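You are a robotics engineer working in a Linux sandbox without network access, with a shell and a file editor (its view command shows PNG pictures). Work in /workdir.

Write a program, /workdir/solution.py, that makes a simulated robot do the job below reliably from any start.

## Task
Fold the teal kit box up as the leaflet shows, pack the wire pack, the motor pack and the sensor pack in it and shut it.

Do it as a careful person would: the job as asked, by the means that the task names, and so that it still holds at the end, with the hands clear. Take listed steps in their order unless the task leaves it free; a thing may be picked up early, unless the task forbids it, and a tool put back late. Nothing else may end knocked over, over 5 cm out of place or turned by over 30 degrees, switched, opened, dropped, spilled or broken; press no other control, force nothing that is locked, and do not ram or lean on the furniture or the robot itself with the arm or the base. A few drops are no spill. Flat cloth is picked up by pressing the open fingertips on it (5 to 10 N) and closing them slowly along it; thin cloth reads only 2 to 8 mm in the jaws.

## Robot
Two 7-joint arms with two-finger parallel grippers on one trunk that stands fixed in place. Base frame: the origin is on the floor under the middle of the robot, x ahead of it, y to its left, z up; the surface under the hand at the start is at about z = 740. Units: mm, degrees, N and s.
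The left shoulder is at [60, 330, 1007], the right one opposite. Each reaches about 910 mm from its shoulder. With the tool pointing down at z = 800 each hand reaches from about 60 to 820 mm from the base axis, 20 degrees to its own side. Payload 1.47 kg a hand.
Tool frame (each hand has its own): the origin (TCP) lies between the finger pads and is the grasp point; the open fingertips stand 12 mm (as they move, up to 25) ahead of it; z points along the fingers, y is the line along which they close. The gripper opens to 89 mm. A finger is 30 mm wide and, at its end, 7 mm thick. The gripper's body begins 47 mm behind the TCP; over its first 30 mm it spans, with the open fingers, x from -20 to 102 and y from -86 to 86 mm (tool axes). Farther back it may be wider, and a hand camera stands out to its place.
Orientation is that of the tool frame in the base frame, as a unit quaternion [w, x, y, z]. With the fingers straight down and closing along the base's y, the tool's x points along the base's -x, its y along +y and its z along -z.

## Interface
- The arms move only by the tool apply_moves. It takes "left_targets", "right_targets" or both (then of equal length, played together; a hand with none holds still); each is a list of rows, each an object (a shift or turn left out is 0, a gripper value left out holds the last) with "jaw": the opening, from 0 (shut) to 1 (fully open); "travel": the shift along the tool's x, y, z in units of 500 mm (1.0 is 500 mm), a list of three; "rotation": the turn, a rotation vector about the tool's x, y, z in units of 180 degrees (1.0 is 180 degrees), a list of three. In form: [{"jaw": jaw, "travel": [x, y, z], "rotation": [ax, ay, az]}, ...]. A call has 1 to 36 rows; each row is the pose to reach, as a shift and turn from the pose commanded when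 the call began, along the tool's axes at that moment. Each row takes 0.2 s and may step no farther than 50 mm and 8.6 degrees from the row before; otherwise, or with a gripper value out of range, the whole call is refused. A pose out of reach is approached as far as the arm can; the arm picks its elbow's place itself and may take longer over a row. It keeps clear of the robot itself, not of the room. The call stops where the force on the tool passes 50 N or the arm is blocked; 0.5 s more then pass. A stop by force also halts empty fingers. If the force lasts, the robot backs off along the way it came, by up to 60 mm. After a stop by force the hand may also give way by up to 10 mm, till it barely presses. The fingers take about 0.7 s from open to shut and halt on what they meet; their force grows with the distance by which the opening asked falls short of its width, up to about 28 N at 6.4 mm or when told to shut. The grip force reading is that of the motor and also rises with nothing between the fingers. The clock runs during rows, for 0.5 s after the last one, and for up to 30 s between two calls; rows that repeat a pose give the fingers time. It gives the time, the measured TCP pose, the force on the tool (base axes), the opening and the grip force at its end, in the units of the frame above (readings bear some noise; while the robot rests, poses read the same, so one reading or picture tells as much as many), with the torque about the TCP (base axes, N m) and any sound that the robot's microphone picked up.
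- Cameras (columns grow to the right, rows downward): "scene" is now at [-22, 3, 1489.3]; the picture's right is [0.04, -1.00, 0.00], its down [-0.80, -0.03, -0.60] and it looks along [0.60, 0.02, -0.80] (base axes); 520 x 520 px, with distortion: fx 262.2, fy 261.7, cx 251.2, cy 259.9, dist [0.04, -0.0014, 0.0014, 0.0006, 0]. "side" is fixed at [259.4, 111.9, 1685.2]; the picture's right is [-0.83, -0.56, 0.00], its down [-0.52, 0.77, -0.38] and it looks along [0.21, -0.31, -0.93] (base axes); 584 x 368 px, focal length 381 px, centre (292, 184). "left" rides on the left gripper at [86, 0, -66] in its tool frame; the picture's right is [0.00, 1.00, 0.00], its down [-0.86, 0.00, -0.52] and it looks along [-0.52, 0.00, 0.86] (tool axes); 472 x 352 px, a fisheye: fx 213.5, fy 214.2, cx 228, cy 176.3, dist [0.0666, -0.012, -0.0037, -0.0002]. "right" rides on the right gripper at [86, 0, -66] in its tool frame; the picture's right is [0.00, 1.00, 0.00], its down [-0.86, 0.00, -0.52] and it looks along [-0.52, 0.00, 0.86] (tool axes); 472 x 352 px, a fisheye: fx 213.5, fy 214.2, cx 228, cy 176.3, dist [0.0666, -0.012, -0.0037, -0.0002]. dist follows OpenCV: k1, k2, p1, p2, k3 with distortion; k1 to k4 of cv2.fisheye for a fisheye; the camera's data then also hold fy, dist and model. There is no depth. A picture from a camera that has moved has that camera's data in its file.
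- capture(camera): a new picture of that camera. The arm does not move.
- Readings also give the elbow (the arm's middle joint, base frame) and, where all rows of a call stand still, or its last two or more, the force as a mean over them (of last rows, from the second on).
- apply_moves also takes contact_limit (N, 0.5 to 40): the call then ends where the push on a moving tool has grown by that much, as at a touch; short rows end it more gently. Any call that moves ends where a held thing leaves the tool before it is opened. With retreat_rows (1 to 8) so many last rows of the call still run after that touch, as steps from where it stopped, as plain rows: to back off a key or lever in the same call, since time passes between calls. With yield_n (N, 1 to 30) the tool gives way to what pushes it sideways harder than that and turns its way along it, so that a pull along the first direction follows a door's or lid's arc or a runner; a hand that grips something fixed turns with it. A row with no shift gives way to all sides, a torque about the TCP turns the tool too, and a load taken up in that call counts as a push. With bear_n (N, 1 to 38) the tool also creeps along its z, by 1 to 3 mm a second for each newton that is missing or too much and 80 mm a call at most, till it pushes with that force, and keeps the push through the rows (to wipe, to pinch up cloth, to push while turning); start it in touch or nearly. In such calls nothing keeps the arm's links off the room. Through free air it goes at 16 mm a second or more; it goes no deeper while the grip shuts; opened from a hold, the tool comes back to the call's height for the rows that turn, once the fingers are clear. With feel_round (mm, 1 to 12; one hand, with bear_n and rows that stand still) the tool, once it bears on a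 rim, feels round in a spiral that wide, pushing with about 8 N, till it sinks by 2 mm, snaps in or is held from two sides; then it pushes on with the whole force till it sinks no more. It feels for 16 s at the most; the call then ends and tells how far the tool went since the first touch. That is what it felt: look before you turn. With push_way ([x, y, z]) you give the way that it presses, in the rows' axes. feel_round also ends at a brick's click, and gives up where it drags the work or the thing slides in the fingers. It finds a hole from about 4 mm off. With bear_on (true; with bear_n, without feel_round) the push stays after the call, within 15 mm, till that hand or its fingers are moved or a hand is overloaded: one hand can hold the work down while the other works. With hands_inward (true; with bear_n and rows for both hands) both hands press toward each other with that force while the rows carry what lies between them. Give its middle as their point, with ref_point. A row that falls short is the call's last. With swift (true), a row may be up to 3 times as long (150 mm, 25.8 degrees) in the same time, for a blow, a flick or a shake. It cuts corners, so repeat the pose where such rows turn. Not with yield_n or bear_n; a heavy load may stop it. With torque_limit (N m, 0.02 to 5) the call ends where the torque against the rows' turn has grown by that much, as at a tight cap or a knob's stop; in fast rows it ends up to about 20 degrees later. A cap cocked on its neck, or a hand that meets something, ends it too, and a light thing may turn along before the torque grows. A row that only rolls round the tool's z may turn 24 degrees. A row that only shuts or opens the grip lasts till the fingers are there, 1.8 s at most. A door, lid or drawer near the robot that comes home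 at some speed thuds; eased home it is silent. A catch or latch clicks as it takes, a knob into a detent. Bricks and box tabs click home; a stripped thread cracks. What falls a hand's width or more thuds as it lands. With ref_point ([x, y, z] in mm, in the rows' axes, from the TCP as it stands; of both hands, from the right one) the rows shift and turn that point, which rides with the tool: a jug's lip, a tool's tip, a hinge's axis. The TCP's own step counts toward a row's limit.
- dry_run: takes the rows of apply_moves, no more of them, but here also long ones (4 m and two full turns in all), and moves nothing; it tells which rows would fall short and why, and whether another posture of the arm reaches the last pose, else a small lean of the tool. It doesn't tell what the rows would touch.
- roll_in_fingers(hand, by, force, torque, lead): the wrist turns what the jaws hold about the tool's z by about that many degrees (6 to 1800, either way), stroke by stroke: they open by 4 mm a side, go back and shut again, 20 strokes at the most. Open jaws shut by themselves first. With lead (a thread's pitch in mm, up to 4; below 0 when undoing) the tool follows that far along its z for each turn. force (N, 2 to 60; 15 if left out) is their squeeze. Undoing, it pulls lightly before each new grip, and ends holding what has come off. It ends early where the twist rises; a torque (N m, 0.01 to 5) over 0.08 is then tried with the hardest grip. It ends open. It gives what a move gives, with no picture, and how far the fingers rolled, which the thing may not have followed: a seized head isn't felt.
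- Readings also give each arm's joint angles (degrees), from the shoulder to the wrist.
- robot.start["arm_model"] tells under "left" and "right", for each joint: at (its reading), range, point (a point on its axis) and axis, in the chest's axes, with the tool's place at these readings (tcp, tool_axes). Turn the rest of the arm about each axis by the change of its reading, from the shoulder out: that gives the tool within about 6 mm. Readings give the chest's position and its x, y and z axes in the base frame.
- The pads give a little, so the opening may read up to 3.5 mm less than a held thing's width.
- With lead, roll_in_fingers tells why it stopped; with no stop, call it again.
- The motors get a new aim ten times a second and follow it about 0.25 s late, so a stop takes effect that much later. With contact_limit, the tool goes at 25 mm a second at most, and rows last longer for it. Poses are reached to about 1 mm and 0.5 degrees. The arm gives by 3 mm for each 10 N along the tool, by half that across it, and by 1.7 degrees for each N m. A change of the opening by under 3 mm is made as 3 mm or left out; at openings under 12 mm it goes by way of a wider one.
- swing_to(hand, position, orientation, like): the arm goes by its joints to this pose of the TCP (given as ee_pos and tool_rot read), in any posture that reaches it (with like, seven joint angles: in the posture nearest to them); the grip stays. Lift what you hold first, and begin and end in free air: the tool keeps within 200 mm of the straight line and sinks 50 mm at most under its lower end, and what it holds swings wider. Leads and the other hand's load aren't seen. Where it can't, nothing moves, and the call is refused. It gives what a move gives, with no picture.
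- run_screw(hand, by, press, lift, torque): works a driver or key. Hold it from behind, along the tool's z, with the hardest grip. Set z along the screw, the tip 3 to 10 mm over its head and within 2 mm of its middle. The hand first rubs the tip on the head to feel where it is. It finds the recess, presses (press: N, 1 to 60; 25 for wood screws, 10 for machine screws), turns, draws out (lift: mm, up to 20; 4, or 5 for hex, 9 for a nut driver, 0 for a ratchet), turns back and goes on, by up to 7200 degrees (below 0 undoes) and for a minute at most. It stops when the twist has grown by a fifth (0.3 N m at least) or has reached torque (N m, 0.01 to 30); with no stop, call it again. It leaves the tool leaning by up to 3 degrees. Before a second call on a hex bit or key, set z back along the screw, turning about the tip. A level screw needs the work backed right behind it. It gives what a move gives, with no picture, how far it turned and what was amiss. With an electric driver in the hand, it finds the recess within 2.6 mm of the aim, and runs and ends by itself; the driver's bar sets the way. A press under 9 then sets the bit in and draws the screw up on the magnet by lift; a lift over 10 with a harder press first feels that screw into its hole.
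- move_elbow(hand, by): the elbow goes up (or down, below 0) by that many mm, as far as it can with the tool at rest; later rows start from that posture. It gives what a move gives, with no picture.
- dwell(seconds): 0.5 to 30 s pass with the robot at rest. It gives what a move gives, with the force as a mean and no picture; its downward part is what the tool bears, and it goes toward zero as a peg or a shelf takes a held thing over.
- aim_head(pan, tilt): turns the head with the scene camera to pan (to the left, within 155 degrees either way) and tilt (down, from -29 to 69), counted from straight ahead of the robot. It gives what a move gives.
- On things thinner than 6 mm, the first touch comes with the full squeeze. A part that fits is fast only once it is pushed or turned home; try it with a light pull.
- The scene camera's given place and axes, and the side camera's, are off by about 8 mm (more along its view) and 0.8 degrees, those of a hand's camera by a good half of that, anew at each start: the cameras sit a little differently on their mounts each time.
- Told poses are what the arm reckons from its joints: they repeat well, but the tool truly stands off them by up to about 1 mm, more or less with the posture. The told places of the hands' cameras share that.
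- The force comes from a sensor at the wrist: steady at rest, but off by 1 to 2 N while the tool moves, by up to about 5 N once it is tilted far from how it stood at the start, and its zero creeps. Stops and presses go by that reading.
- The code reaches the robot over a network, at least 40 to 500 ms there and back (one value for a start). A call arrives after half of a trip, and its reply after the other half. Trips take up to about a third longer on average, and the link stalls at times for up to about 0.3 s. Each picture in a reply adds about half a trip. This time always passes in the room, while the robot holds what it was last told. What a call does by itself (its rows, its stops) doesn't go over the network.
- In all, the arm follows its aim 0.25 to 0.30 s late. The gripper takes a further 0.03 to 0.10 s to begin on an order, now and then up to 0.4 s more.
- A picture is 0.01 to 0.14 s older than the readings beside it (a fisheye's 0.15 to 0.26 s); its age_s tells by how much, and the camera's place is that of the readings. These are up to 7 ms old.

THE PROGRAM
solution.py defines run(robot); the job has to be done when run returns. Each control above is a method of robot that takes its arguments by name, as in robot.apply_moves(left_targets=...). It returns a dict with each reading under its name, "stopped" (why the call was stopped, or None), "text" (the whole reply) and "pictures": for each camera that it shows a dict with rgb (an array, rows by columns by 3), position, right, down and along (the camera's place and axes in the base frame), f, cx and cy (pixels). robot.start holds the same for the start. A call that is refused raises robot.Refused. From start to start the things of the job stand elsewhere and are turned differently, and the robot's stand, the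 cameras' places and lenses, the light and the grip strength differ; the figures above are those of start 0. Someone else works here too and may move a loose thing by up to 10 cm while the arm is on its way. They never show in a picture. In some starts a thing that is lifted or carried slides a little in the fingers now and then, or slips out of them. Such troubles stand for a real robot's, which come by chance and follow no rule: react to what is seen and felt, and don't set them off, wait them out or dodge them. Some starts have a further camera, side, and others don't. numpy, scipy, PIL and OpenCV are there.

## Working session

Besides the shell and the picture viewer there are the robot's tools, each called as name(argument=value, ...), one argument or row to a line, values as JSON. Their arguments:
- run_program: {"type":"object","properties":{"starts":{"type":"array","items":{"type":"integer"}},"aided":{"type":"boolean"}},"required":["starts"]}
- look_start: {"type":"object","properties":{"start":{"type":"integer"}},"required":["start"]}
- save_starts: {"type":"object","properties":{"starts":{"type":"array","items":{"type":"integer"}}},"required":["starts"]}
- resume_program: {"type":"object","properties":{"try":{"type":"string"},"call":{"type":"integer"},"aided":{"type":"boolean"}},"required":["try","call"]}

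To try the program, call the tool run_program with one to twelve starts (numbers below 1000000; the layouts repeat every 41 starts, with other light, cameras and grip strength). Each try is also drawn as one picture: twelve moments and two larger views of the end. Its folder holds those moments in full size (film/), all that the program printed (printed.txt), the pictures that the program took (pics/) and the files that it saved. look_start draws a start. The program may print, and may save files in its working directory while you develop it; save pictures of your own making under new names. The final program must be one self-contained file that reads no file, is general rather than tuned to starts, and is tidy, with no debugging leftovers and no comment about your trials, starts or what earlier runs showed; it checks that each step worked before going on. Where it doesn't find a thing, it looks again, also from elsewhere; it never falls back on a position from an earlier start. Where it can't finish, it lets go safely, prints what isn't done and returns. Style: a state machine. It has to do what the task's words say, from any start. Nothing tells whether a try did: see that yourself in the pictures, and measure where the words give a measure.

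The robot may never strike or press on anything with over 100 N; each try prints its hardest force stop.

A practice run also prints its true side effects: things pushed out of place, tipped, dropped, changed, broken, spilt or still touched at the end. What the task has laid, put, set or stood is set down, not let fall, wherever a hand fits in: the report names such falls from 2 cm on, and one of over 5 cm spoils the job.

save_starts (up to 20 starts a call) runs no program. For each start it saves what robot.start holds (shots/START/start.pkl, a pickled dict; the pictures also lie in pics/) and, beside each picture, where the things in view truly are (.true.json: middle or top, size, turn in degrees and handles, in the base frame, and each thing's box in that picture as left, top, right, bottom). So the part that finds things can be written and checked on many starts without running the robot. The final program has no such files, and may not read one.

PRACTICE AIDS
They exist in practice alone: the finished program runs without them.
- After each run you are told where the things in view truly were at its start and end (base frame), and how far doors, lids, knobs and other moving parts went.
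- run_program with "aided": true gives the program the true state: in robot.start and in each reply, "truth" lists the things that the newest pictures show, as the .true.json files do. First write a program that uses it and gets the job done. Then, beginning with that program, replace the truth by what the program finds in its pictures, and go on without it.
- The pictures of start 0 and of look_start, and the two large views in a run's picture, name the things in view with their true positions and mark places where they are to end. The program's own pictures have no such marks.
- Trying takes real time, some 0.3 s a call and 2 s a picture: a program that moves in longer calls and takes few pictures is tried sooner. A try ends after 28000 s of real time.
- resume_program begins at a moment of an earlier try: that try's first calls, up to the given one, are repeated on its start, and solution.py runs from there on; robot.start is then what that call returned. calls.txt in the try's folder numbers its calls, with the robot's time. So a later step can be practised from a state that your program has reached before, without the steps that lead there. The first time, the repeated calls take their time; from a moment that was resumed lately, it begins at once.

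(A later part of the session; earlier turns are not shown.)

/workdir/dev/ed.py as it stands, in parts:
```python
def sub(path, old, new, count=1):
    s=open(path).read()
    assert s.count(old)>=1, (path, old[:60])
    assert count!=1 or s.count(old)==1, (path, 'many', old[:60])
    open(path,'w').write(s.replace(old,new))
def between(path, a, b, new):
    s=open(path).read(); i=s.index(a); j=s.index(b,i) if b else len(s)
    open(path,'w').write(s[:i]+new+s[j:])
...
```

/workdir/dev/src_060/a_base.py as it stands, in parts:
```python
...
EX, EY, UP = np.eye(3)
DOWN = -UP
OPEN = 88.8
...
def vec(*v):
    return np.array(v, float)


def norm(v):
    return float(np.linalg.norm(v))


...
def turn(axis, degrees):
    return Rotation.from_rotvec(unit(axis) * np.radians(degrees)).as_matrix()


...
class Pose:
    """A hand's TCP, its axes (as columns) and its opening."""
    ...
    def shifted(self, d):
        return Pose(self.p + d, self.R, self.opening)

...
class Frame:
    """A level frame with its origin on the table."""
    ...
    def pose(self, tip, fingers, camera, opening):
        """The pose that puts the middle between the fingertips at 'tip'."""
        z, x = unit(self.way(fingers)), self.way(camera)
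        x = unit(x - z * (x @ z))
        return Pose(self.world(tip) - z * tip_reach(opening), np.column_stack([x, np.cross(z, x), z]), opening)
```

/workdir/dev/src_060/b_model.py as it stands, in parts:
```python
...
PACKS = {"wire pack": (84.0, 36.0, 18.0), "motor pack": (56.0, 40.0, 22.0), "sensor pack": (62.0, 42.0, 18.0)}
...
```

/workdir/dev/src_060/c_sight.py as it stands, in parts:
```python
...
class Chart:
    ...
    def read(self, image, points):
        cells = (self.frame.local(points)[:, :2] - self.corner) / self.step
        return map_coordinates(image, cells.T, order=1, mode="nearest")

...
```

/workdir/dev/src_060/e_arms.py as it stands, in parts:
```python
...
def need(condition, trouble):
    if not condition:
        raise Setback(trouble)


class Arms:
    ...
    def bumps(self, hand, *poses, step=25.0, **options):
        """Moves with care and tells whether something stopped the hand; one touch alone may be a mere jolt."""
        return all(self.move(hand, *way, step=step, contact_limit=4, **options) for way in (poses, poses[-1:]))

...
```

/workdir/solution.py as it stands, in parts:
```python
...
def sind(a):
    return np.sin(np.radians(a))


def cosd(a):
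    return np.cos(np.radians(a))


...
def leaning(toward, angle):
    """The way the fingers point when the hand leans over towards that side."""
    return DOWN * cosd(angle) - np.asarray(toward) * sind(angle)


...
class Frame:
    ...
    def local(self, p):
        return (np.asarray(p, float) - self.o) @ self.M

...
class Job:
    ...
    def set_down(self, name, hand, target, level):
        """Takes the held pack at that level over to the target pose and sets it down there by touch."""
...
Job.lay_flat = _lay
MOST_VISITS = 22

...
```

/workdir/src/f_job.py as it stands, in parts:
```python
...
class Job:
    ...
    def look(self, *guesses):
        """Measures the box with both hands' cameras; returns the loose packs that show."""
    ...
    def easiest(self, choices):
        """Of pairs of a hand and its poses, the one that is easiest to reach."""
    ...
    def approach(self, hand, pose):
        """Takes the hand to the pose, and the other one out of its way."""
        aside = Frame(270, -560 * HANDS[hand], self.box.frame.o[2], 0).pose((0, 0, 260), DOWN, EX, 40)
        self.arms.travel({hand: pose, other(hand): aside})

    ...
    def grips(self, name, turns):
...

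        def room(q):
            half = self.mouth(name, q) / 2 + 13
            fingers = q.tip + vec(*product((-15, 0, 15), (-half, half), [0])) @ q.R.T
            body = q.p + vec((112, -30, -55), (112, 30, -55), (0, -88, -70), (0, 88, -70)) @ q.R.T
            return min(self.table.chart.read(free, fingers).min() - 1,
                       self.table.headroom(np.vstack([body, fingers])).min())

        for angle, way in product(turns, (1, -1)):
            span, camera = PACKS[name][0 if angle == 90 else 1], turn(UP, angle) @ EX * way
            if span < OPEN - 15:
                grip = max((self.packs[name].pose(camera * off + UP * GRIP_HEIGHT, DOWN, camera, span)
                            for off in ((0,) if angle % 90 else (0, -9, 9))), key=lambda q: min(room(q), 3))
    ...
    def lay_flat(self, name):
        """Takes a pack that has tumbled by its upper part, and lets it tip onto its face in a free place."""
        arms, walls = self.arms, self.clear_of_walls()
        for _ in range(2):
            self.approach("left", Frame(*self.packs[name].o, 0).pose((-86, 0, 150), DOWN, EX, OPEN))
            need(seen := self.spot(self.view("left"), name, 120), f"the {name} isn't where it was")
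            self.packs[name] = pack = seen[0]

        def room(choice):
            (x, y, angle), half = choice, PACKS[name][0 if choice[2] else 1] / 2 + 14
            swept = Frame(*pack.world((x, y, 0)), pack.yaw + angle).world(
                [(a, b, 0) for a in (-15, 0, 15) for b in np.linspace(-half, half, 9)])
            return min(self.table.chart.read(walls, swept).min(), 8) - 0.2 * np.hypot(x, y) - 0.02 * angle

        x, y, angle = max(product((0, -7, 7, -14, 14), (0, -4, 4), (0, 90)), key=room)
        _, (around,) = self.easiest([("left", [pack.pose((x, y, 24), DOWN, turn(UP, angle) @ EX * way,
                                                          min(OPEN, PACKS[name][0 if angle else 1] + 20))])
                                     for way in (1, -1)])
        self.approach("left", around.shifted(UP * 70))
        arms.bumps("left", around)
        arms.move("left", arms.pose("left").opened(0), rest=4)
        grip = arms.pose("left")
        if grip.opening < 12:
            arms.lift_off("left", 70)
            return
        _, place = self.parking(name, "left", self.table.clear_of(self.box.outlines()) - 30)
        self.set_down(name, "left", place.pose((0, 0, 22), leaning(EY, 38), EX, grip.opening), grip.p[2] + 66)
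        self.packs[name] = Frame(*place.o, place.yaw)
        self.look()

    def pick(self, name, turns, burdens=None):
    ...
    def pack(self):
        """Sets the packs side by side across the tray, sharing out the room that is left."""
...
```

```bash
cd /workdir && cat dev/ed.py && cat > /tmp/e.py <<'EOF'
exec(open('dev/ed.py').read())
s = open(J).read()
a = s.index('        def room(choice):\n            (x, y, angle), half')
b = s.index('        self.approach("left", around.shifted(UP * 70))\n        arms.bumps("left", around)')
s = s[:a] + '''        def room(q):
            swept = q.p + vec(*product((-15, 0, 15), np.linspace(-1, 1, 15) * (q.opening / 2 + 8), [0])) @ q.R.T
            return min(self.table.chart.read(walls, swept).min(), 6)

        around = max((pack.pose(camera * off + UP * 24, DOWN, camera, min(OPEN, span + 20))
                      for span, camera in zip(PACKS[name], (EY, EX)) for off in range(-24, 25, 4)),
                     key=lambda q: room(q) - 0.3 * norm(q.p - pack.o) - 0.03 * q.opening)
        need(room(around) > 0, f"the {name} lies too close to a wall")
        _, (around,) = self.easiest([("left", [Pose(around.p, turn(UP, a) @ around.R, around.opening)])
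                                     for a in (0, 180)])
''' + s[b:]
s = s.replace('''        self.packs[name] = Frame(*place.o, place.yaw)
        self.look()
''', '''        self.packs[name] = place
        self.tries[name, "left"] = self.tries[name, "right"] = 0
        self.look()
''')
open(J, 'w').write(s)
EOF
python3 /tmp/e.py; sed -n 250,285p src/f_job.py; grep -n "def clear_of" -A14 src/d_room.py; grep -n "class Chart" -A32 src/*.py | head -50; grep -n "def find_pack" -A45 src/c_sight.py
```

```text
def sub(path, old, new, count=1):
    s=open(path).read()
    assert s.count(old)>=1, (path, old[:60])
    assert count!=1 or s.count(old)==1, (path, 'many', old[:60])
    open(path,'w').write(s.replace(old,new))
def between(path, a, b, new):
    s=open(path).read(); i=s.index(a); j=s.index(b,i) if b else len(s)
    open(path,'w').write(s[:i]+new+s[j:])
A,B,C,D,E,J,Z=['/workdir/src/'+f for f in 'a_base.py b_model.py c_sight.py d_room.py e_arms.py f_job.py z_debug.py'.split()]
        self.packs[name] = found

    def lay_flat(self, name):
        """Takes a pack that has tumbled by its upper part, and lets it tip onto its face in a free place."""
        arms, walls = self.arms, self.clear_of_walls()
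        for _ in range(2):
            self.approach("left", Frame(*self.packs[name].o, 0).pose((-86, 0, 150), DOWN, EX, OPEN))
            need(seen := self.spot(self.view("left"), name, 120), f"the {name} isn't where it was")
            self.packs[name] = pack = seen[0]

        def room(q):
            swept = q.p + vec(*product((-15, 0, 15), np.linspace(-1, 1, 15) * (q.opening / 2 + 8), [0])) @ q.R.T
            return min(self.table.chart.read(walls, swept).min(), 6)

        around = max((pack.pose(camera * off + UP * 24, DOWN, camera, min(OPEN, span + 20))
                      for span, camera in zip(PACKS[name], (EY, EX)) for off in range(-24, 25, 4)),
                     key=lambda q: room(q) - 0.3 * norm(q.p - pack.o) - 0.03 * q.opening)
        need(room(around) > 0, f"the {name} lies too close to a wall")
        _, (around,) = self.easiest([("left", [Pose(around.p, turn(UP, a) @ around.R, around.opening)])
                                     for a in (0, 180)])
        self.approach("left", around.shifted(UP * 70))
        arms.bumps("left", around)
        arms.move("left", arms.pose("left").opened(0), rest=4)
        grip = arms.pose("left")
        if grip.opening < 12:
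            arms.lift_off("left", 70)
            return
        _, place = self.parking(name, "left", self.table.clear_of(self.box.outlines()) - 30)
        self.set_down(name, "left", place.pose((0, 0, 22), leaning(EY, 38), EX, grip.opening), grip.p[2] + 66)
        self.packs[name] = place
        self.tries[name, "left"] = self.tries[name, "right"] = 0
        self.look()

    def pick(self, name, turns, burdens=None):
        """Takes the pack; returns the hand and its grip on the pack."""
        if sum(self.tries[name, hand] for hand in HANDS) > 1:
68:    def clear_of(self, outlines):
69-        """How far each place on the table is from these outlines."""
70-        return self.chart.clearance(self.chart.paint(outlines))
71-
72-    def footing(self, points):
73-        """How far each point lies inside the table's free edges; the top's front face looks like more table."""
74-        x, y, _ = np.moveaxis(self.frame.local(points), -1, 0)
75-        return np.min([x - 15, -y, self.LENGTH + y], 0)
76-
77-    def headroom(self, points):
78-        """How far each point keeps from the wall behind the table and from the leaflet, which leans back."""
79-        x, y, z = np.moveaxis(self.frame.local(points), -1, 0)
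80-        depth, right, left = self.leaflet
81-        return np.minimum(self.DEPTH - x, np.max([depth + 8 + 0.6 * z - x, y - left + 15, right + 15 - y], 0))
82-
src/c_sight.py:131:class Chart:
src/c_sight.py-132-    """A grid on a level plane: rows run along the frame's x, columns along its y."""
src/c_sight.py-133-
src/c_sight.py-134-    def __init__(self, frame, xs, ys, step, height=0.0):
src/c_sight.py-135-        self.frame, self.step, self.corner = frame, step, vec(xs[0], ys[0])
src/c_sight.py-136-        x, y = np.meshgrid(np.arange(*xs, step), np.arange(*ys, step), indexing="ij")
src/c_sight.py-137-        self.places = np.stack([x, y, np.full(x.shape, height)], -1)
src/c_sight.py-138-        self.points = frame.world(self.places)
src/c_sight.py-139-
src/c_sight.py-140-    def paint(self, outlines, margin=0.0):
src/c_sight.py-141-        """The cells that outlines (in the base frame) cover, grown by the margin."""
src/c_sight.py-142-        image = np.zeros(self.points.shape[:2], np.uint8)
src/c_sight.py-143-        for outline in outlines:
src/c_sight.py-144-            cells = (self.frame.local(outline)[:, :2] - self.corner)[:, ::-1] / self.step
src/c_sight.py-145-            cv2.fillPoly(image, [np.round(cells * 16).astype(np.int32)], 1, shift=4)
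src/c_sight.py-146-        return self.clearance(image > 0) <= margin
src/c_sight.py-147-
src/c_sight.py-148-    def read(self, image, points):
src/c_sight.py-149-        cells = (self.frame.local(points)[:, :2] - self.corner) / self.step
src/c_sight.py-150-        return map_coordinates(image, cells.T, order=1, mode="nearest")
src/c_sight.py-151-
src/c_sight.py-152-    def clearance(self, taken):
src/c_sight.py-153-        return np.minimum(cv2.distanceTransform((~taken).astype(np.uint8), cv2.DIST_L2, 5), 999) * self.step
src/c_sight.py-154-
src/c_sight.py-155-
src/c_sight.py-156-def cast(eye, points, z):
src/c_sight.py-157-    """Where the sight lines through the points meet the level z."""
src/c_sight.py-158-    return eye + (points - eye) * ((z - eye[2]) / (points[:, 2] - eye[2]))[:, None]
src/c_sight.py-159-
src/c_sight.py-160-
src/c_sight.py-161-def fit_box(views, box, creases=(), calibrate=False, reaches=(10, 5, 2.5, 2), slack=(60, 60, 20), without=()):
src/c_sight.py-162-    """Fits the box's place, the named creases and, if asked, the cameras' mounts to the views."""
src/c_sight.py-163-    cameras = sorted({view.name for view in views}) if calibrate else []
248:def find_pack(view, box, name, near, radius):
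249-    """The pack's frame, and by how much the outline of its colour misfits; None where it doesn't show."""
250-    length, width, height = PACKS[name]
251-    step = max(1.0, radius / 200)
252-    chart = Chart(Frame(*near, 0), (-radius, radius), (-radius, radius), step, height)
253-    colour, seen = view.flatten(view.colours[name], chart)
254-    eye, top = view.camera.eye, near[2] + height
255-    walls = [np.maximum(o, [-np.inf, -np.inf, top]) for o in box.outlines() if o[:, 2].max() > top + 5]
256-    seen &= ~chart.paint([cast(eye, wall, top) for wall in walls], 2)
257-    size = int(8 / step) | 1
258-    mask = cv2.morphologyEx(((colour > 0.5) & seen).astype(np.uint8), cv2.MORPH_CLOSE, np.ones((size, size), np.uint8))
259-    count, labels, stats, _ = cv2.connectedComponentsWithStats(mask)
260-    ways = np.stack([cosd(np.arange(0, 360, 10)), sind(np.arange(0, 360, 10))])
261-    open_view, best = chart.clearance(~seen) > 3 * step, None
262-    for i in range(1, count):
263-        if not 0.3 < stats[i, cv2.CC_STAT_AREA] * step ** 2 / (length * width) < 3:
264-            continue
265-        cells = chart.points[labels == i][:, :2]
266-        extent, cut_off = (cells @ ways).max(0), ~open_view[labels == i][(cells @ ways).argmax(0)]
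267-
268-        def misfit(x):
269-            foot = pack_rim(name, Frame(x[0], x[1], near[2], x[2]))
270-            excess = (np.vstack([foot, cast(eye, foot, top)])[:, :2] @ ways).max(0) + x[3] - extent
271-            return np.append(np.where(cut_off & (excess > 0), 0.05 * excess, excess), x[3])
272-
273-        for yaw in (0, 60, 120):
274-            result = least_squares(misfit, [*cells.mean(0), yaw, 0], max_nfev=15)
275-            error = np.sqrt(np.mean(result.fun ** 2)) + 0.3 * abs(result.x[3]) + 8 * cut_off.mean()
276-            if best is None or error < best[1]:
277-                best = Frame(result.x[0], result.x[1], near[2], result.x[2]), error
278-    return best
```

```bash
cd /workdir && cat > /tmp/e.py <<'EOF'
exec(open('dev/ed.py').read())
sub(J, '''            swept = q.p + vec(*product((-15, 0, 15), np.linspace(-1, 1, 15) * (q.opening / 2 + 8), [0])) @ q.R.T
            return min(self.table.chart.read(walls, swept).min(), 6)
''', '''            swept = vec(*product(range(-15, 16, 3), np.linspace(-1, 1, 31) * (q.opening / 2 + 8), [0])) @ q.R.T
            return min(self.table.chart.read(walls, q.p + swept).min(), 6)
''')
sub(J, 'need(room(around) > 0,', 'need(room(around) > 2,')
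EOF
python3 /tmp/e.py; dev/mkdrop 060_start168:270 "{'wire pack': [(-20, 95, 0), (-20, 50, 20)], 'motor pack': [(0, 60, 0), (20, 80, 40)], 'sensor pack': [(80, 30, 0), (92, 30, 0)]}"; grep -n "^DROPS" solution.py
```

```text
1914 lines
1767:DROPS = {'wire pack': [(-20, 95, 0), (-20, 50, 20)], 'motor pack': [(0, 60, 0), (20, 80, 40)], 'sensor pack': [(80, 30, 0), (92, 30, 0)]}
```

resume_program(
  try="060_start168",
  call=270,
  aided=true,
)

```text
start 168: the program ran to its end; ended at 1125 s after 326 calls; force stops 0; side effects: wire pack was let fall 3 cm into its place; picture: runs/064_start168/film.png
truly, at the start (base frame, mm): teal kit box middle [429.0, -30.0, 741.0], turned -174.0 degrees; wire pack middle [366.0, 233.0, 749.0], turned 128.0 degrees; teal kit box inside top [429.0, -31.0, 743.0], turned -174.0 degrees; motor pack middle [526.0, 251.0, 751.0], turned -37.0 degrees; sensor pack middle [625.0, 259.0, 749.0], turned 125.0 degrees; teal kit box back wall middle [439.0, -126.0, 741.0], turned to -0.0 degrees (shut 90.0, open 0.0); box leaflet middle [687.0, -130.0, 873.0], turned -91.0 degrees; teal kit box left back ear middle [551.0, -114.0, 741.0], turned to 0.0 degrees (shut 90.0, open 0.0); teal kit box left side middle [540.0, -17.0, 741.0], turned to -0.0 degrees (shut 90.0, open 0.0); teal kit box lid middle [449.0, -218.0, 741.0], turned to -0.0 degrees (shut 90.0, open 0.0); teal kit box right back ear middle [328.0, -138.0, 741.0], turned to 0.0 degrees (shut 90.0, open 0.0); teal kit box right side middle [317.0, -42.0, 741.0], turned to -0.0 degrees (shut 90.0, open 0.0); teal kit box front wall middle [418.0, 67.0, 741.0], turned to -0.0 degrees (shut 90.0, open 0.0); teal kit box left lid wing middle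 [550.0, -210.0, 741.0], turned to 0.0 degrees (shut 90.0, open 0.0); teal kit box left front ear middle [530.0, 79.0, 741.0], turned to -0.0 degrees (shut 90.0, open 0.0); teal kit box wall top middle [415.0, 96.0, 741.0], turned to -0.0 degrees (shut 90.0, open 0.0)
truly, at the end (base frame, mm): teal kit box middle [432.0, -30.0, 741.0], turned 180.0 degrees; wire pack middle [414.0, 17.0, 785.0], turned -65.0 degrees; teal kit box inside top [432.0, -32.0, 743.0], turned 180.0 degrees; motor pack middle [526.0, 251.0, 751.0], turned -37.0 degrees; sensor pack middle [625.0, 259.0, 749.0], turned 125.0 degrees; teal kit box wall top middle [432.0, 38.0, 793.0], turned to 83.5 degrees (shut 90.0, open 0.0); teal kit box inner wall middle [432.0, 35.0, 768.0], turned to 95.6 degrees (shut 90.0, open 0.0); teal kit box front wall middle [432.0, 42.0, 767.0], turned to 89.5 degrees (shut 90.0, open 0.0); teal kit box lid middle [430.0, -219.0, 742.0], turned to -0.1 degrees (shut 90.0, open 0.0); teal kit box right back ear middle [373.0, -102.0, 767.0], turned to 81.7 degrees (shut 90.0, open 0.0); teal kit box left back ear middle [489.0, -103.0, 767.0], turned to 80.9 degrees (shut 90.0, open 0.0); teal kit box back wall middle [431.0, -127.0, 742.0], turned to 0.1 degrees (shut 90.0, open 0.0); teal kit box left side middle [518.0, -31.0, 767.0], turned to 90.3 degrees (shut 90.0, open 0.0); teal kit box right side middle [345.0, -30.0, 767.0], turned to 89.4 degrees (shut 90.0, open 0.0); teal kit box right lid wing middle [329.0, -222.0, 742.0], turned to 0.2 degrees (shut 90.0, open 0.0); teal kit box left lid wing middle [531.0, -223.0, 742.0], turned to 0.2 degrees (shut 90.0, open 0.0)
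truly, parts that move: teal kit box back wall turns from 90 (shut) to 0 (open) degrees: -0 at the start, -0 to 0.1 on the way, 0.1 at the end; teal kit box left back ear turns from 90 (shut) to 0 (open) degrees: 0 at the start, 0 to 80.9 on the way, 80.9 at the end; teal kit box left side turns from 90 (shut) to 0 (open) degrees: -0 at the start, -0 to 90.3 on the way, 90.3 at the end; teal kit box lid turns from 90 (shut) to 0 (open) degrees: -0 at the start, -0.1 to -0 on the way, -0.1 at the end; teal kit box right back ear turns from 90 (shut) to 0 (open) degrees: 0 at the start, 0 to 81.7 on the way, 81.7 at the end; teal kit box right side turns from 90 (shut) to 0 (open) degrees: -0 at the start, -0 to 89.4 on the way, 89.4 at the end; teal kit box front wall turns from 90 (shut) to 0 (open) degrees: -0 at the start, -0 to 89.5 on the way, 89.5 at the end; teal kit box left lid wing turns from 90 (shut) to 0 (open) degrees: 0 at the start, 0 to 0.2 on the way, 0.2 at the end
Setback in pack: dropped
Setback in pack: there is no room to grip the wire pack
Setback in pack: dropped
Setback in pack: the wire pack isn't where it was
Setback in pack: the wire pack lies too close to a wall
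Setback in pack: the wire pack lies too close to a wall
Setback in pack: the wire pack lies too close to a wall
Setback in pack: the wire pack lies too close to a wall
Setback in pack: the wire pack lies too close to a wall
Setback in pack: the wire pack lies too close to a wall
Setback in pack: the wire pack lies too close to a wall
Setback in pack: the wire pack lies too close to a wall
Setback in pack: the wire pack lies too close to a wall
Setback in pack: the wire pack lies too close to a wall
Setback in pack: the wire pack lies too close to a wall
Setback in pack: the wire pack lies too close to a wall
Setback in pack: the wire pack lies too close to a wall
Setback in pack: the wire pack lies too close to a wall
Setback in pack: the wire pack lies too close to a wall
Setback in pack: the wire pack lies too close to a wall
Setback in pack: the wire pack lies too close to a wall
Setback in pack: the wire pack lies too close to a wall
Not done: put the packs in, fold the lid's wings, fold the lid's flap, raise the back wall, shut the lid, see that it stays shut.
```

```bash
cd /workdir && cat runs/064_start168/log.txt | grep -v "^  look\|^recover\|^pack" | cut -c1-200 | head -70
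```

```text
  pick #275 wire pack left (367 234) err(0.5 -0.1 -0.2) o35.5
  DROP wire pack (-20, 95, 0) -> (-20 98 37) yaw 90.0 tilt 48 [84.0, 36.0, 18.0]
  SETBACK #281 dropped
  SETBACK #298 there is no room to grip the wire pack
  LAY #324 wire pack -> (-40 159 9) yaw -33.0 tilt 0 est (-39 162 0)
  pick #329 wire pack left (392 130) err(-0.9 -1.1 0.1) o35.5
  DROP wire pack (-20, 50, 20) -> (-18 47 45) yaw -65.0 tilt 54 [84.0, 36.0, 18.0]
  SETBACK #335 dropped
  SETBACK #351 the wire pack isn't where it was
  LAY #365 wire pack -> (-18 47 45) yaw -65.0 tilt 54 est (-24 56 3)
  SETBACK #365 the wire pack lies too close to a wall
  LAY #378 wire pack -> (-18 47 45) yaw -65.0 tilt 54 est (-24 56 3)
  SETBACK #378 the wire pack lies too close to a wall
  LAY #391 wire pack -> (-17 47 45) yaw -65.0 tilt 54 est (-24 55 3)
  SETBACK #391 the wire pack lies too close to a wall
  LAY #404 wire pack -> (-17 47 45) yaw -65.0 tilt 54 est (-24 56 3)
  SETBACK #404 the wire pack lies too close to a wall
  LAY #417 wire pack -> (-18 47 45) yaw -65.0 tilt 54 est (-24 55 3)
  SETBACK #417 the wire pack lies too close to a wall
  LAY #430 wire pack -> (-18 46 45) yaw -65.0 tilt 54 est (-24 56 3)
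  SETBACK #430 the wire pack lies too close to a wall
  LAY #443 wire pack -> (-18 47 45) yaw -65.0 tilt 54 est (-23 56 3)
  SETBACK #443 the wire pack lies too close to a wall
  LAY #456 wire pack -> (-18 47 45) yaw -65.0 tilt 54 est (-24 56 3)
  SETBACK #456 the wire pack lies too close to a wall
  LAY #469 wire pack -> (-18 47 45) yaw -65.0 tilt 54 est (-24 56 3)
  SETBACK #469 the wire pack lies too close to a wall
  LAY #482 wire pack -> (-18 47 45) yaw -65.0 tilt 54 est (-24 55 3)
  SETBACK #482 the wire pack lies too close to a wall
  LAY #495 wire pack -> (-18 47 45) yaw -65.0 tilt 54 est (-24 55 3)
  SETBACK #495 the wire pack lies too close to a wall
  LAY #508 wire pack -> (-18 47 45) yaw -65.0 tilt 54 est (-24 56 3)
  SETBACK #508 the wire pack lies too close to a wall
  LAY #521 wire pack -> (-18 47 45) yaw -65.0 tilt 54 est (-24 56 3)
  SETBACK #521 the wire pack lies too close to a wall
  LAY #534 wire pack -> (-17 46 45) yaw -65.0 tilt 54 est (-24 56 3)
  SETBACK #534 the wire pack lies too close to a wall
  LAY #547 wire pack -> (-17 47 45) yaw -65.0 tilt 54 est (-23 56 3)
  SETBACK #547 the wire pack lies too close to a wall
  LAY #560 wire pack -> (-17 47 45) yaw -65.0 tilt 54 est (-24 56 3)
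  SETBACK #560 the wire pack lies too close to a wall
  LAY #573 wire pack -> (-18 47 45) yaw -65.0 tilt 54 est (-24 56 3)
  SETBACK #573 the wire pack lies too close to a wall
  LAY #586 wire pack -> (-18 47 45) yaw -65.0 tilt 54 est (-24 56 3)
  SETBACK #586 the wire pack lies too close to a wall
END 1125s cpu 19s FW=89.5 WT=83.5 IW=95.6 BW=0.1 LID=-0.1 FLAP=0.2 NS=89.4 NWG=0.2 NBE=81.7 NFE=89.6 FS=90.3 FWG=0.2 FBE=80.9
```

```bash
cd /workdir && cat > /tmp/e.py <<'EOF'
exec(open('dev/ed.py').read())
between(J, '        need(room(around) > 2,', '        _, (around,) = self.easiest([("left"', '''        if room(around) < 2:
            around = pack.pose((0, 0, 68), DOWN, EX, OPEN)
''')
sub(J, '''        self.set_down(name, "left", place.pose((0, 0, 22), leaning(EY, 38), EX, grip.opening), grip.p[2] + 66)
''', '''        tipped = place.pose((0, 0, 0.8 * (grip.p[2] - place.o[2]) + 3), leaning(EY, 38), EX, grip.opening)
        self.set_down(name, "left", tipped, grip.p[2] + 66)
''')
sub(J, '''        """Takes a pack that has tumbled by its upper part, and lets it tip onto its face in a free place."""
''', '''        """Takes a pack that has tumbled by its upper part, and lets it tip onto its face in a free place.

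        One that leaves no room for the fingers leans over a wall, and is taken above that wall."""
''')
EOF
python3 /tmp/e.py; dev/mkdrop 060_start168:270 "{'wire pack': [(-20, 50, 20), (20, 70, 60)], 'motor pack': [(0, 60, 0), (20, 80, 40)], 'sensor pack': [(80, 30, 0), (92, 30, 0)]}"; grep -n "^DROPS" solution.py
```

```text
1918 lines
1771:DROPS = {'wire pack': [(-20, 50, 20), (20, 70, 60)], 'motor pack': [(0, 60, 0), (20, 80, 40)], 'sensor pack': [(80, 30, 0), (92, 30, 0)]}
```

resume_program(
  try="060_start168",
  call=270,
  aided=true,
)

```text
start 168: the program ran to its end; ended at 1680 s after 584 calls; force stops 0; side effects: wire pack was let fall 2 cm into its place; picture: runs/065_start168/film.png
truly, at the start (base frame, mm): teal kit box middle [429.0, -30.0, 741.0], turned -174.0 degrees; wire pack middle [366.0, 233.0, 749.0], turned 128.0 degrees; teal kit box inside top [429.0, -31.0, 743.0], turned -174.0 degrees; motor pack middle [526.0, 251.0, 751.0], turned -37.0 degrees; sensor pack middle [625.0, 259.0, 749.0], turned 125.0 degrees; teal kit box back wall middle [439.0, -126.0, 741.0], turned to -0.0 degrees (shut 90.0, open 0.0); box leaflet middle [687.0, -130.0, 873.0], turned -91.0 degrees; teal kit box left back ear middle [551.0, -114.0, 741.0], turned to 0.0 degrees (shut 90.0, open 0.0); teal kit box left side middle [540.0, -17.0, 741.0], turned to -0.0 degrees (shut 90.0, open 0.0); teal kit box lid middle [449.0, -218.0, 741.0], turned to -0.0 degrees (shut 90.0, open 0.0); teal kit box right back ear middle [328.0, -138.0, 741.0], turned to 0.0 degrees (shut 90.0, open 0.0); teal kit box right side middle [317.0, -42.0, 741.0], turned to -0.0 degrees (shut 90.0, open 0.0); teal kit box front wall middle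 [418.0, 67.0, 741.0], turned to -0.0 degrees (shut 90.0, open 0.0); teal kit box left lid wing middle [550.0, -210.0, 741.0], turned to 0.0 degrees (shut 90.0, open 0.0); teal kit box left front ear middle [530.0, 79.0, 741.0], turned to -0.0 degrees (shut 90.0, open 0.0); teal kit box wall top middle [415.0, 96.0, 741.0], turned to -0.0 degrees (shut 90.0, open 0.0)
truly, at the end (base frame, mm): teal kit box middle [432.0, -29.0, 741.0], turned 180.0 degrees; wire pack middle [465.0, 123.0, 758.0], turned 88.0 degrees; teal kit box inside top [432.0, -30.0, 743.0], turned 180.0 degrees; motor pack middle [526.0, 251.0, 751.0], turned -37.0 degrees; sensor pack middle [625.0, 259.0, 749.0], turned 125.0 degrees; teal kit box wall top middle [432.0, 40.0, 793.0], turned to 83.5 degrees (shut 90.0, open 0.0); teal kit box inner wall middle [432.0, 36.0, 768.0], turned to 95.6 degrees (shut 90.0, open 0.0); teal kit box front wall middle [432.0, 43.0, 767.0], turned to 89.5 degrees (shut 90.0, open 0.0); teal kit box lid middle [430.0, -218.0, 742.0], turned to -0.0 degrees (shut 90.0, open 0.0); teal kit box right back ear middle [373.0, -100.0, 767.0], turned to 81.7 degrees (shut 90.0, open 0.0); teal kit box left back ear middle [489.0, -102.0, 767.0], turned to 80.9 degrees (shut 90.0, open 0.0); teal kit box back wall middle [431.0, -126.0, 742.0], turned to 0.0 degrees (shut 90.0, open 0.0); teal kit box left side middle [518.0, -29.0, 767.0], turned to 90.3 degrees (shut 90.0, open 0.0); teal kit box right side middle [345.0, -28.0, 767.0], turned to 89.4 degrees (shut 90.0, open 0.0); teal kit box right lid wing middle [329.0, -220.0, 742.0], turned to 0.2 degrees (shut 90.0, open 0.0); teal kit box left lid wing middle [531.0, -222.0, 742.0], turned to 0.2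 degrees (shut 90.0, open 0.0)
truly, parts that move: teal kit box back wall turns from 90 (shut) to 0 (open) degrees: -0 at the start, -0 to 0.1 on the way, 0 at the end; teal kit box left back ear turns from 90 (shut) to 0 (open) degrees: 0 at the start, 0 to 80.9 on the way, 80.9 at the end; teal kit box left side turns from 90 (shut) to 0 (open) degrees: -0 at the start, -0 to 90.3 on the way, 90.3 at the end; teal kit box lid turns from 90 (shut) to 0 (open) degrees: -0 at the start, -0.1 to -0 on the way, -0 at the end; teal kit box right back ear turns from 90 (shut) to 0 (open) degrees: 0 at the start, 0 to 81.7 on the way, 81.7 at the end; teal kit box right side turns from 90 (shut) to 0 (open) degrees: -0 at the start, -0 to 89.4 on the way, 89.4 at the end; teal kit box front wall turns from 90 (shut) to 0 (open) degrees: -0 at the start, -0 to 89.5 on the way, 89.5 at the end; teal kit box left lid wing turns from 90 (shut) to 0 (open) degrees: 0 at the start, 0 to 0.2 on the way, 0.2 at the end
Setback in pack: dropped
Setback in pack: the wire pack isn't where it was
Setback in pack: dropped
Setback in pack: there is no room to grip the wire pack
Setback in pack: the grip on the wire pack failed
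Setback in pack: the grip on the wire pack failed
Setback in pack: the grip on the wire pack failed
Setback in pack: the grip on the wire pack failed
Setback in pack: the grip on the wire pack failed
Setback in pack: the grip on the wire pack failed
Setback in pack: the grip on the wire pack failed
Setback in pack: the grip on the wire pack failed
Setback in pack: the grip on the wire pack failed
Setback in pack: the grip on the wire pack failed
Setback in pack: the grip on the wire pack failed
Setback in pack: the grip on the wire pack failed
Setback in pack: the grip on the wire pack failed
Setback in pack: the grip on the wire pack failed
Setback in pack: the grip on the wire pack failed
Setback in pack: the grip on the wire pack failed
Setback in pack: the grip on the wire pack failed
Not done: put the packs in, fold the lid's wings, fold the lid's flap, raise the back wall, shut the lid, see that it stays shut.
```

```bash
cd /workdir && cat runs/065_start168/log.txt | grep -v "^  look\|^recover\|^pack" | cut -c1-200 | head -60
```

```text
  pick #275 wire pack left (367 234) err(-0.5 -0.1 -0.2) o35.5
  DROP wire pack (-20, 50, 20) -> (-15 44 44) yaw 111.0 tilt 53 [84.0, 36.0, 18.0]
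  SETBACK #281 dropped
  SETBACK #297 the wire pack isn't where it was
  LAY #322 wire pack -> (-42 145 9) yaw 162.0 tilt 0 est (-36 154 0)
  pick #327 wire pack left (390 118) err(0.2 -1.4 -0.6) o35.5
  pick #338 wire pack left (390 136) err(0.6 -0.5 -0.5) o35.5
  DROP wire pack (20, 70, 60) -> (36 89 18) yaw 174.0 tilt 90 [84.0, 36.0, 18.0]
  SETBACK #344 dropped
  SETBACK #360 there is no room to grip the wire pack
  LAY #386 wire pack -> (20 157 18) yaw 93.0 tilt 90 est (22 156 0)
  SETBACK #396 the grip on the wire pack failed
  SETBACK #416 the grip on the wire pack failed
  LAY #442 wire pack -> (21 154 18) yaw 90.0 tilt 90 est (20 153 0)
  SETBACK #452 the grip on the wire pack failed
  SETBACK #472 the grip on the wire pack failed
  LAY #498 wire pack -> (21 154 18) yaw 90.0 tilt 90 est (22 154 0)
  SETBACK #508 the grip on the wire pack failed
  SETBACK #528 the grip on the wire pack failed
  LAY #554 wire pack -> (22 154 18) yaw 89.0 tilt 90 est (21 153 0)
  SETBACK #564 the grip on the wire pack failed
  SETBACK #584 the grip on the wire pack failed
  LAY #610 wire pack -> (25 155 18) yaw 90.0 tilt 90 est (24 154 0)
  SETBACK #620 the grip on the wire pack failed
  SETBACK #640 the grip on the wire pack failed
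  LAY #666 wire pack -> (24 159 18) yaw 90.0 tilt 90 est (25 156 0)
  SETBACK #676 the grip on the wire pack failed
  SETBACK #696 the grip on the wire pack failed
  LAY #722 wire pack -> (29 156 18) yaw 90.0 tilt 90 est (30 156 0)
  SETBACK #732 the grip on the wire pack failed
  SETBACK #752 the grip on the wire pack failed
  LAY #778 wire pack -> (32 158 18) yaw 90.0 tilt 90 est (34 157 0)
  SETBACK #788 the grip on the wire pack failed
  SETBACK #808 the grip on the wire pack failed
  LAY #834 wire pack -> (32 152 18) yaw 88.0 tilt 90 est (34 150 0)
  SETBACK #844 the grip on the wire pack failed
END 1679s cpu 25s FW=89.5 WT=83.5 IW=95.6 FLAP=0.2 NS=89.4 NWG=0.2 NBE=81.7 NFE=89.6 FS=90.3 FWG=0.2 FBE=80.9
```

```bash
cd /workdir && ./T 065_start168 416 445 'NS' | cut -c1-200 | head -70; ls runs/065_start168/pics | wc -l; ls runs/065_start168/pics | sed -n 60,90p
```

```text
#416 j(-7 -40 -31 137 -19 80 -27) R(27 151 5) F(0 0 0) o29 e-28 j(20 46 36 93 -33 51 -25)  NS=89
#417 j(-7 -40 -31 137 -19 80 -27) R(27 152 151) F(0 0 0) o29 e-26 j(16 35 44 87 -26 68 -29)  NS=89
#418 L(-165 587 260) F(0 0 1) o40 e25 j(-7 -40 -31 137 -19 80 -27) R(26 152 255) F(0 0 0) o29 e-25 j(18 32 45 73 -22 83 -32)  NS=89
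#419 L(-35 288 330) F(-1 0 0) o40 e-2 j(6 -25 4 120 2 85 10) R(-30 -232 329) F(0 0 0) o38 e13 j(-15 -27 20 120 9 86 -92)  NS=89
#424 L(0 85 181) F(0 0 1) o20 e-2 j(8 -5 24 127 13 53 114) R(-1 -164 180) F(0 0 0) o20 e4 j(1 -15 14 137 16 57 95)  NS=89
#427 L(-64 155 150) F(-1 0 0) o89 e-5 j(15 -15 18 143 6 51 29) R(-159 -532 259) F(0 1 0) o40 e-28 j(-3 -42 -33 137 -22 80 -26)  NS=89
#429 L(-64 158 149) F(0 0 1) o89 e-5 j(15 -15 18 144 6 51 28) R(-157 -532 260) F(0 1 0) o40 e-28 j(-3 -41 -33 136 -22 80 -26)  NS=89
#431 L(21 158 94) F(0 0 1) o89 e2 j(11 5 16 133 -2 42 30) R(-159 -532 260) F(0 0 0) o40 e-28 j(-3 -41 -33 136 -22 80 -26)  NS=89
#432 L(21 159 24) F(-1 0 0) o89 e4 j(12 15 14 134 -8 31 34) j(-3 -41 -33 136 -22 80 -26)  NS=89
#433 L(21 159 22) F(-1 0 1) o83 e4 j(12 15 14 135 -8 31 34) j(-3 -41 -33 136 -22 80 -26)  NS=89
#434 L(21 159 88) F(-1 0 0) o83 e2 j(11 6 16 133 -3 42 31) j(-3 -41 -33 136 -22 80 -26)  NS=89
#435 L(20 167 91) F(-1 0 0) o83 e-1 j(-1 4 13 140 58 44 -35) j(-3 -41 -33 136 -22 80 -26)  NS=89
#436 L(20 167 43) F(-1 0 0) o83 e0 j(-1 12 13 139 64 39 -43) j(-3 -41 -33 136 -22 80 -26)  NS=89
#437 L(20 166 42) F(-1 0 1) o83 e0 j(-1 12 13 139 64 39 -43) j(-3 -41 -33 136 -22 80 -26)  NS=89
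#438 L(20 168 44) F(0 0 1) o89 e0 j(-1 12 13 139 64 39 -43) j(-3 -41 -33 136 -22 80 -26)  NS=89
#439 L(20 223 115) F(-1 0 1) o89 e-1 j(-6 0 8 140 52 52 -36) j(-3 -41 -33 136 -22 80 -26)  NS=89
#440 L(-1 85 180) F(-1 0 1) o20 e-4 j(-5 -6 36 127 15 53 112) R(-1 -164 180) F(0 1 0) o20 e4 j(-1 -16 16 137 17 57 94)  NS=89
#443 L(17 149 104) F(0 0 1) o61 e4 j(-9 6 38 129 -4 49 -43) R(-147 -504 254) F(0 0 0) o38 e-24 j(-5 -41 -28 139 -18 79 -16)  NS=89
#444 L(20 153 99) F(-1 0 1) o67 e3 j(-10 5 38 132 -4 45 -57) R(-159 -532 260) F(0 0 0) o40 e-27 j(-4 -41 -32 137 -21 80 -26)  NS=89
332
425_left.png
436_left.json
436_left.png
437_right.json
437_right.png
441_left.json
441_left.png
443_left.json
443_left.png
445_left.json
445_left.png
455_scene.json
455_scene.png
457_left.json
457_left.png
458_right.json
458_right.png
461_right.json
461_right.png
463_right.json
463_right.png
465_right.json
465_right.png
475_scene.json
475_scene.png
477_left.json
477_left.png
478_right.json
478_right.png
480_left.json
480_left.png
```

```bash
cd /workdir && grep -n "^PACKS" -A2 src/*.py; sed -n 250,290p src/f_job.py; grep -n "def pose" -B1 -A6 src/a_base.py; ls runs/065_start168/*.pkl | sed -n 20,40p
```

```text
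src/b_model.py:5:PACKS = {"wire pack": (84.0, 36.0, 18.0), "motor pack": (56.0, 40.0, 22.0), "sensor pack": (62.0, 42.0, 18.0)}
src/b_model.py-6-SIDES = {"near": -1, "far": 1}
src/b_model.py-7-ENDS = {"back": -1, "front": 1}
        self.packs[name] = found

    def lay_flat(self, name):
        """Takes a pack that has tumbled by its upper part, and lets it tip onto its face in a free place.

        One that leaves no room for the fingers leans over a wall, and is taken above that wall."""
        arms, walls = self.arms, self.clear_of_walls()
        for _ in range(2):
            self.approach("left", Frame(*self.packs[name].o, 0).pose((-86, 0, 150), DOWN, EX, OPEN))
            need(seen := self.spot(self.view("left"), name, 120), f"the {name} isn't where it was")
            self.packs[name] = pack = seen[0]

        def room(q):
            swept = vec(*product(range(-15, 16, 3), np.linspace(-1, 1, 31) * (q.opening / 2 + 8), [0])) @ q.R.T
            return min(self.table.chart.read(walls, q.p + swept).min(), 6)

        around = max((pack.pose(camera * off + UP * 24, DOWN, camera, min(OPEN, span + 20))
                      for span, camera in zip(PACKS[name], (EY, EX)) for off in range(-24, 25, 4)),
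                     key=lambda q: room(q) - 0.3 * norm(q.p - pack.o) - 0.03 * q.opening)
        if room(around) < 2:
            around = pack.pose((0, 0, 68), DOWN, EX, OPEN)
        _, (around,) = self.easiest([("left", [Pose(around.p, turn(UP, a) @ around.R, around.opening)])
                                     for a in (0, 180)])
        self.approach("left", around.shifted(UP * 70))
        arms.bumps("left", around)
        arms.move("left", arms.pose("left").opened(0), rest=4)
        grip = arms.pose("left")
        if grip.opening < 12:
            arms.lift_off("left", 70)
            return
        _, place = self.parking(name, "left", self.table.clear_of(self.box.outlines()) - 30)
        tipped = place.pose((0, 0, 0.8 * (grip.p[2] - place.o[2]) + 3), leaning(EY, 38), EX, grip.opening)
        self.set_down(name, "left", tipped, grip.p[2] + 66)
        self.packs[name] = place
        self.tries[name, "left"] = self.tries[name, "right"] = 0
        self.look()

    def pick(self, name, turns, burdens=None):
        """Takes the pack; returns the hand and its grip on the pack."""
        if sum(self.tries[name, hand] for hand in HANDS) > 1:
            self.lay_flat(name)
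125-
126:    def pose(self, tip, fingers, camera, opening):
127-        """The pose that puts the middle between the fingertips at 'tip'."""
128-        z, x = unit(self.way(fingers)), self.way(camera)
129-        x = unit(x - z * (x @ z))
130-        return Pose(self.world(tip) - z * tip_reach(opening), np.column_stack([x, np.cross(z, x), z]), opening)
131-
132-
runs/065_start168/v0353.pkl
runs/065_start168/v0354.pkl
runs/065_start168/v0356.pkl
runs/065_start168/v0358.pkl
runs/065_start168/v0360.pkl
runs/065_start168/v0367.pkl
runs/065_start168/v0369.pkl
runs/065_start168/v0370.pkl
runs/065_start168/v0372.pkl
runs/065_start168/v0374.pkl
runs/065_start168/v0385.pkl
runs/065_start168/v0386.pkl
runs/065_start168/v0389.pkl
runs/065_start168/v0391.pkl
runs/065_start168/v0393.pkl
runs/065_start168/v0403.pkl
runs/065_start168/v0405.pkl
runs/065_start168/v0406.pkl
runs/065_start168/v0409.pkl
runs/065_start168/v0411.pkl
runs/065_start168/v0413.pkl
```

```bash
cd /workdir && cat > /tmp/e.py <<'EOF'
exec(open('dev/ed.py').read())
sub(J, 'room(q) - 0.3 * norm(q.p - pack.o) - 0.03 * q.opening', 'room(q) - 0.3 * norm(q.tip - pack.o) - 0.03 * q.opening')
sub(J, '''        tipped = place.pose((0, 0, 0.8 * (grip.p[2] - place.o[2]) + 3), leaning(EY, 38), EX, grip.opening)
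        self.set_down(name, "left", tipped, grip.p[2] + 66)
''', '''        height = place.local(grip.tip)[2] * cosd(38) + grip.opening / 2 * sind(38)
        self.set_down(name, "left", place.pose(UP * height, leaning(EY, 38), EX, grip.opening), grip.p[2] + 66)
''')
EOF
python3 /tmp/e.py; dev/mkdrop 060_start168:270 "{'wire pack': [(20, 70, 60)], 'motor pack': [(0, 60, 0), (20, 80, 40)], 'sensor pack': [(80, 30, 0), (92, 30, 0)]}"; sed -i 's/^MOST_VISITS = 22/MOST_VISITS = 18/' solution.py; grep -n "^DROPS\|^MOST_V" solution.py
```

```text
1918 lines
1749:MOST_VISITS = 14
1771:DROPS = {'wire pack': [(20, 70, 60)], 'motor pack': [(0, 60, 0), (20, 80, 40)], 'sensor pack': [(80, 30, 0), (92, 30, 0)]}
1791:MOST_VISITS = 18
```

resume_program(
  try="060_start168",
  call=270,
  aided=true,
)

```text
start 168: the program ran to its end; ended at 1374 s after 426 calls; force stops 0; side effects: starter sensors was dropped, not set down; sensor pack was let fall 5 cm into its place; picture: runs/066_start168/film.png
truly, at the start (base frame, mm): teal kit box middle [429.0, -30.0, 741.0], turned -174.0 degrees; wire pack middle [366.0, 233.0, 749.0], turned 128.0 degrees; teal kit box inside top [429.0, -31.0, 743.0], turned -174.0 degrees; motor pack middle [526.0, 251.0, 751.0], turned -37.0 degrees; sensor pack middle [625.0, 259.0, 749.0], turned 125.0 degrees; teal kit box back wall middle [439.0, -126.0, 741.0], turned to -0.0 degrees (shut 90.0, open 0.0); box leaflet middle [687.0, -130.0, 873.0], turned -91.0 degrees; teal kit box left back ear middle [551.0, -114.0, 741.0], turned to 0.0 degrees (shut 90.0, open 0.0); teal kit box left side middle [540.0, -17.0, 741.0], turned to -0.0 degrees (shut 90.0, open 0.0); teal kit box lid middle [449.0, -218.0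, 741.0], turned to -0.0 degrees (shut 90.0, open 0.0); teal kit box right back ear middle [328.0, -138.0, 741.0], turned to 0.0 degrees (shut 90.0, open 0.0); teal kit box right side middle [317.0, -42.0, 741.0], turned to -0.0 degrees (shut 90.0, open 0.0); teal kit box front wall middle [418.0, 67.0, 741.0], turned to -0.0 degrees (shut 90.0, open 0.0); teal kit box left lid wing middle [550.0, -210.0, 741.0], turned to 0.0 degrees (shut 90.0, open 0.0); teal kit box left front ear middle [530.0, 79.0, 741.0], turned to -0.0 degrees (shut 90.0, open 0.0); teal kit box wall top middle [415.0, 96.0, 741.0], turned to -0.0 degrees (shut 90.0, open 0.0)
truly, at the end (base frame, mm): teal kit box middle [442.0, -30.0, 742.0], turned 178.0 degrees; wire pack middle [396.0, -25.0, 752.0], turned -92.0 degrees; teal kit box inside top [442.0, -31.0, 743.0], turned 178.0 degrees; motor pack middle [440.0, -30.0, 754.0], turned -92.0 degrees; sensor pack middle [519.0, -2.0, 764.0], turned 88.0 degrees; teal kit box wall top middle [445.0, 39.0, 793.0], turned to 83.6 degrees (shut 90.0, open 0.0); teal kit box inner wall middle [445.0, 35.0, 768.0], turned to 95.5 degrees (shut 90.0, open 0.0); teal kit box front wall middle [445.0, 42.0, 767.0], turned to 89.5 degrees (shut 90.0, open 0.0); teal kit box lid middle [434.0, -219.0, 741.0], turned to 0.0 degrees (shut 90.0, open 0.0); teal kit box right back ear middle [381.0, -99.0, 767.0], turned to 81.7 degrees (shut 90.0, open 0.0); teal kit box left back ear middle [497.0, -105.0, 767.0], turned to 80.9 degrees (shut 90.0, open 0.0); teal kit box back wall middle [438.0, -127.0, 741.0], turned to -0.0 degrees (shut 90.0, open 0.0); teal kit box right side middle [355.0, -26.0, 767.0], turned to 89.4 degrees (shut 90.0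, open 0.0); teal kit box left side middle [528.0, -33.0, 767.0], turned to 90.2 degrees (shut 90.0, open 0.0); teal kit box right lid wing middle [333.0, -218.0, 742.0], turned to 0.1 degrees (shut 90.0, open 0.0); teal kit box lid flap middle [431.0, -306.0, 742.0], turned to 0.2 degrees (shut 90.0, open 0.0)
truly, parts that move: teal kit box back wall turns from 90 (shut) to 0 (open) degrees: -0 at the start, -0 to 0.1 on the way, -0 at the end; teal kit box left back ear turns from 90 (shut) to 0 (open) degrees: 0 at the start, 0 to 80.9 on the way, 80.9 at the end; teal kit box left side turns from 90 (shut) to 0 (open) degrees: -0 at the start, -0 to 90.3 on the way, 90.2 at the end; teal kit box lid turns from 90 (shut) to 0 (open) degrees: -0 at the start, -0.1 to -0 on the way, 0 at the end; teal kit box right back ear turns from 90 (shut) to 0 (open) degrees: 0 at the start, 0 to 81.7 on the way, 81.7 at the end; teal kit box right side turns from 90 (shut) to 0 (open) degrees: -0 at the start, -0 to 89.4 on the way, 89.4 at the end; teal kit box front wall turns from 90 (shut) to 0 (open) degrees: -0 at the start, -0 to 89.5 on the way, 89.5 at the end; teal kit box left lid wing turns from 90 (shut) to 0 (open) degrees: 0 at the start, 0 to 0.2 on the way, 0.2 at the end
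Setback in pack: dropped
Setback in pack: there is no room to grip the wire pack
Setback in pack: the grip on the wire pack failed
Setback in pack: the grip on the wire pack failed
Setback in pack: dropped
Setback in pack: there is no room to grip the motor pack
Setback in pack: dropped
Setback in pack: dropped
Setback in pack: the sensor pack isn't where it was
Setback in pack: the grip on the sensor pack failed
Setback in pack: the sensor pack isn't where it was
Setback in pack: the grip on the sensor pack failed
Setback in pack: the sensor pack isn't where it was
Setback in pack: the grip on the sensor pack failed
Setback in pack: the sensor pack isn't where it was
Not done: put the packs in, fold the lid's wings, fold the lid's flap, raise the back wall, shut the lid, see that it stays shut.
```

```bash
cd /workdir && cat runs/066_start168/log.txt | grep -v "^  look\|^recover\|^pack" | cut -c1-200 | head -60
```

```text
  pick #275 wire pack left (367 234) err(-1.5 -0.1 -0.2) o35.5
  DROP wire pack (20, 70, 60) -> (37 90 18) yaw 174.0 tilt 90 [84.0, 36.0, 18.0]
  SETBACK #281 dropped
  SETBACK #297 there is no room to grip the wire pack
  LAY #323 wire pack -> (19 153 18) yaw 90.0 tilt 90 est (19 151 0)
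  SETBACK #333 the grip on the wire pack failed
  SETBACK #353 the grip on the wire pack failed
  LAY #379 wire pack -> (23 182 9) yaw -1.0 tilt 0 est (22 183 0)
  pick #384 wire pack left (456 152) err(-0.4 -0.7 0.1) o35.5
  pick #399 motor pack left (526 251) err(1.1 0.1 0.1) o56.0
  DROP motor pack (0, 60, 0) -> (-1 51 31) yaw -76.0 tilt 90 [56.0, 40.0, 22.0]
  SETBACK #405 dropped
  SETBACK #428 there is no room to grip the motor pack
  LAY #454 motor pack -> (5 189 20) yaw -89.0 tilt 90 est (6 184 0)
  pick #459 motor pack left (430 160) err(-6.6 -0.6 -0.5) o56.0
  pick #474 motor pack left (429 162) err(-5.9 -1.1 -0.0) o56.0
  DROP motor pack (20, 80, 40) -> (56 123 11) yaw 19.0 tilt 0 [56.0, 40.0, 22.0]
  SETBACK #480 dropped
  pick #496 motor pack right (487 93) err(0.8 -0.4 0.7) o56.0
  pick #510 sensor pack left (625 259) err(0.8 -2.4 -0.1) o61.4
  DROP sensor pack (80, 30, 0) -> (71 31 24) yaw 90.0 tilt 90 [62.0, 42.0, 18.0]
  SETBACK #516 dropped
  SETBACK #533 the sensor pack isn't where it was
  LAY #551 sensor pack -> (71 32 24) yaw 90.0 tilt 90 est (82 29 3)
  SETBACK #560 the grip on the sensor pack failed
  LAY #578 sensor pack -> (76 31 24) yaw 89.0 tilt 90 est (85 30 3)
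  SETBACK #584 the sensor pack isn't where it was
  LAY #602 sensor pack -> (76 30 24) yaw 89.0 tilt 90 est (87 29 3)
  SETBACK #611 the grip on the sensor pack failed
  LAY #629 sensor pack -> (75 31 24) yaw 88.0 tilt 90 est (87 30 3)
  SETBACK #635 the sensor pack isn't where it was
  LAY #653 sensor pack -> (75 31 24) yaw 88.0 tilt 90 est (87 30 3)
  SETBACK #662 the grip on the sensor pack failed
  LAY #680 sensor pack -> (76 30 24) yaw 88.0 tilt 90 est (86 30 3)
  SETBACK #686 the sensor pack isn't where it was
END 1373s cpu 17s FW=89.5 WT=83.6 IW=95.5 FLAP=0.2 NS=89.4 NWG=0.1 NBE=81.7 FS=90.2 FWG=0.2 FBE=80.9 FFE=89.6
```

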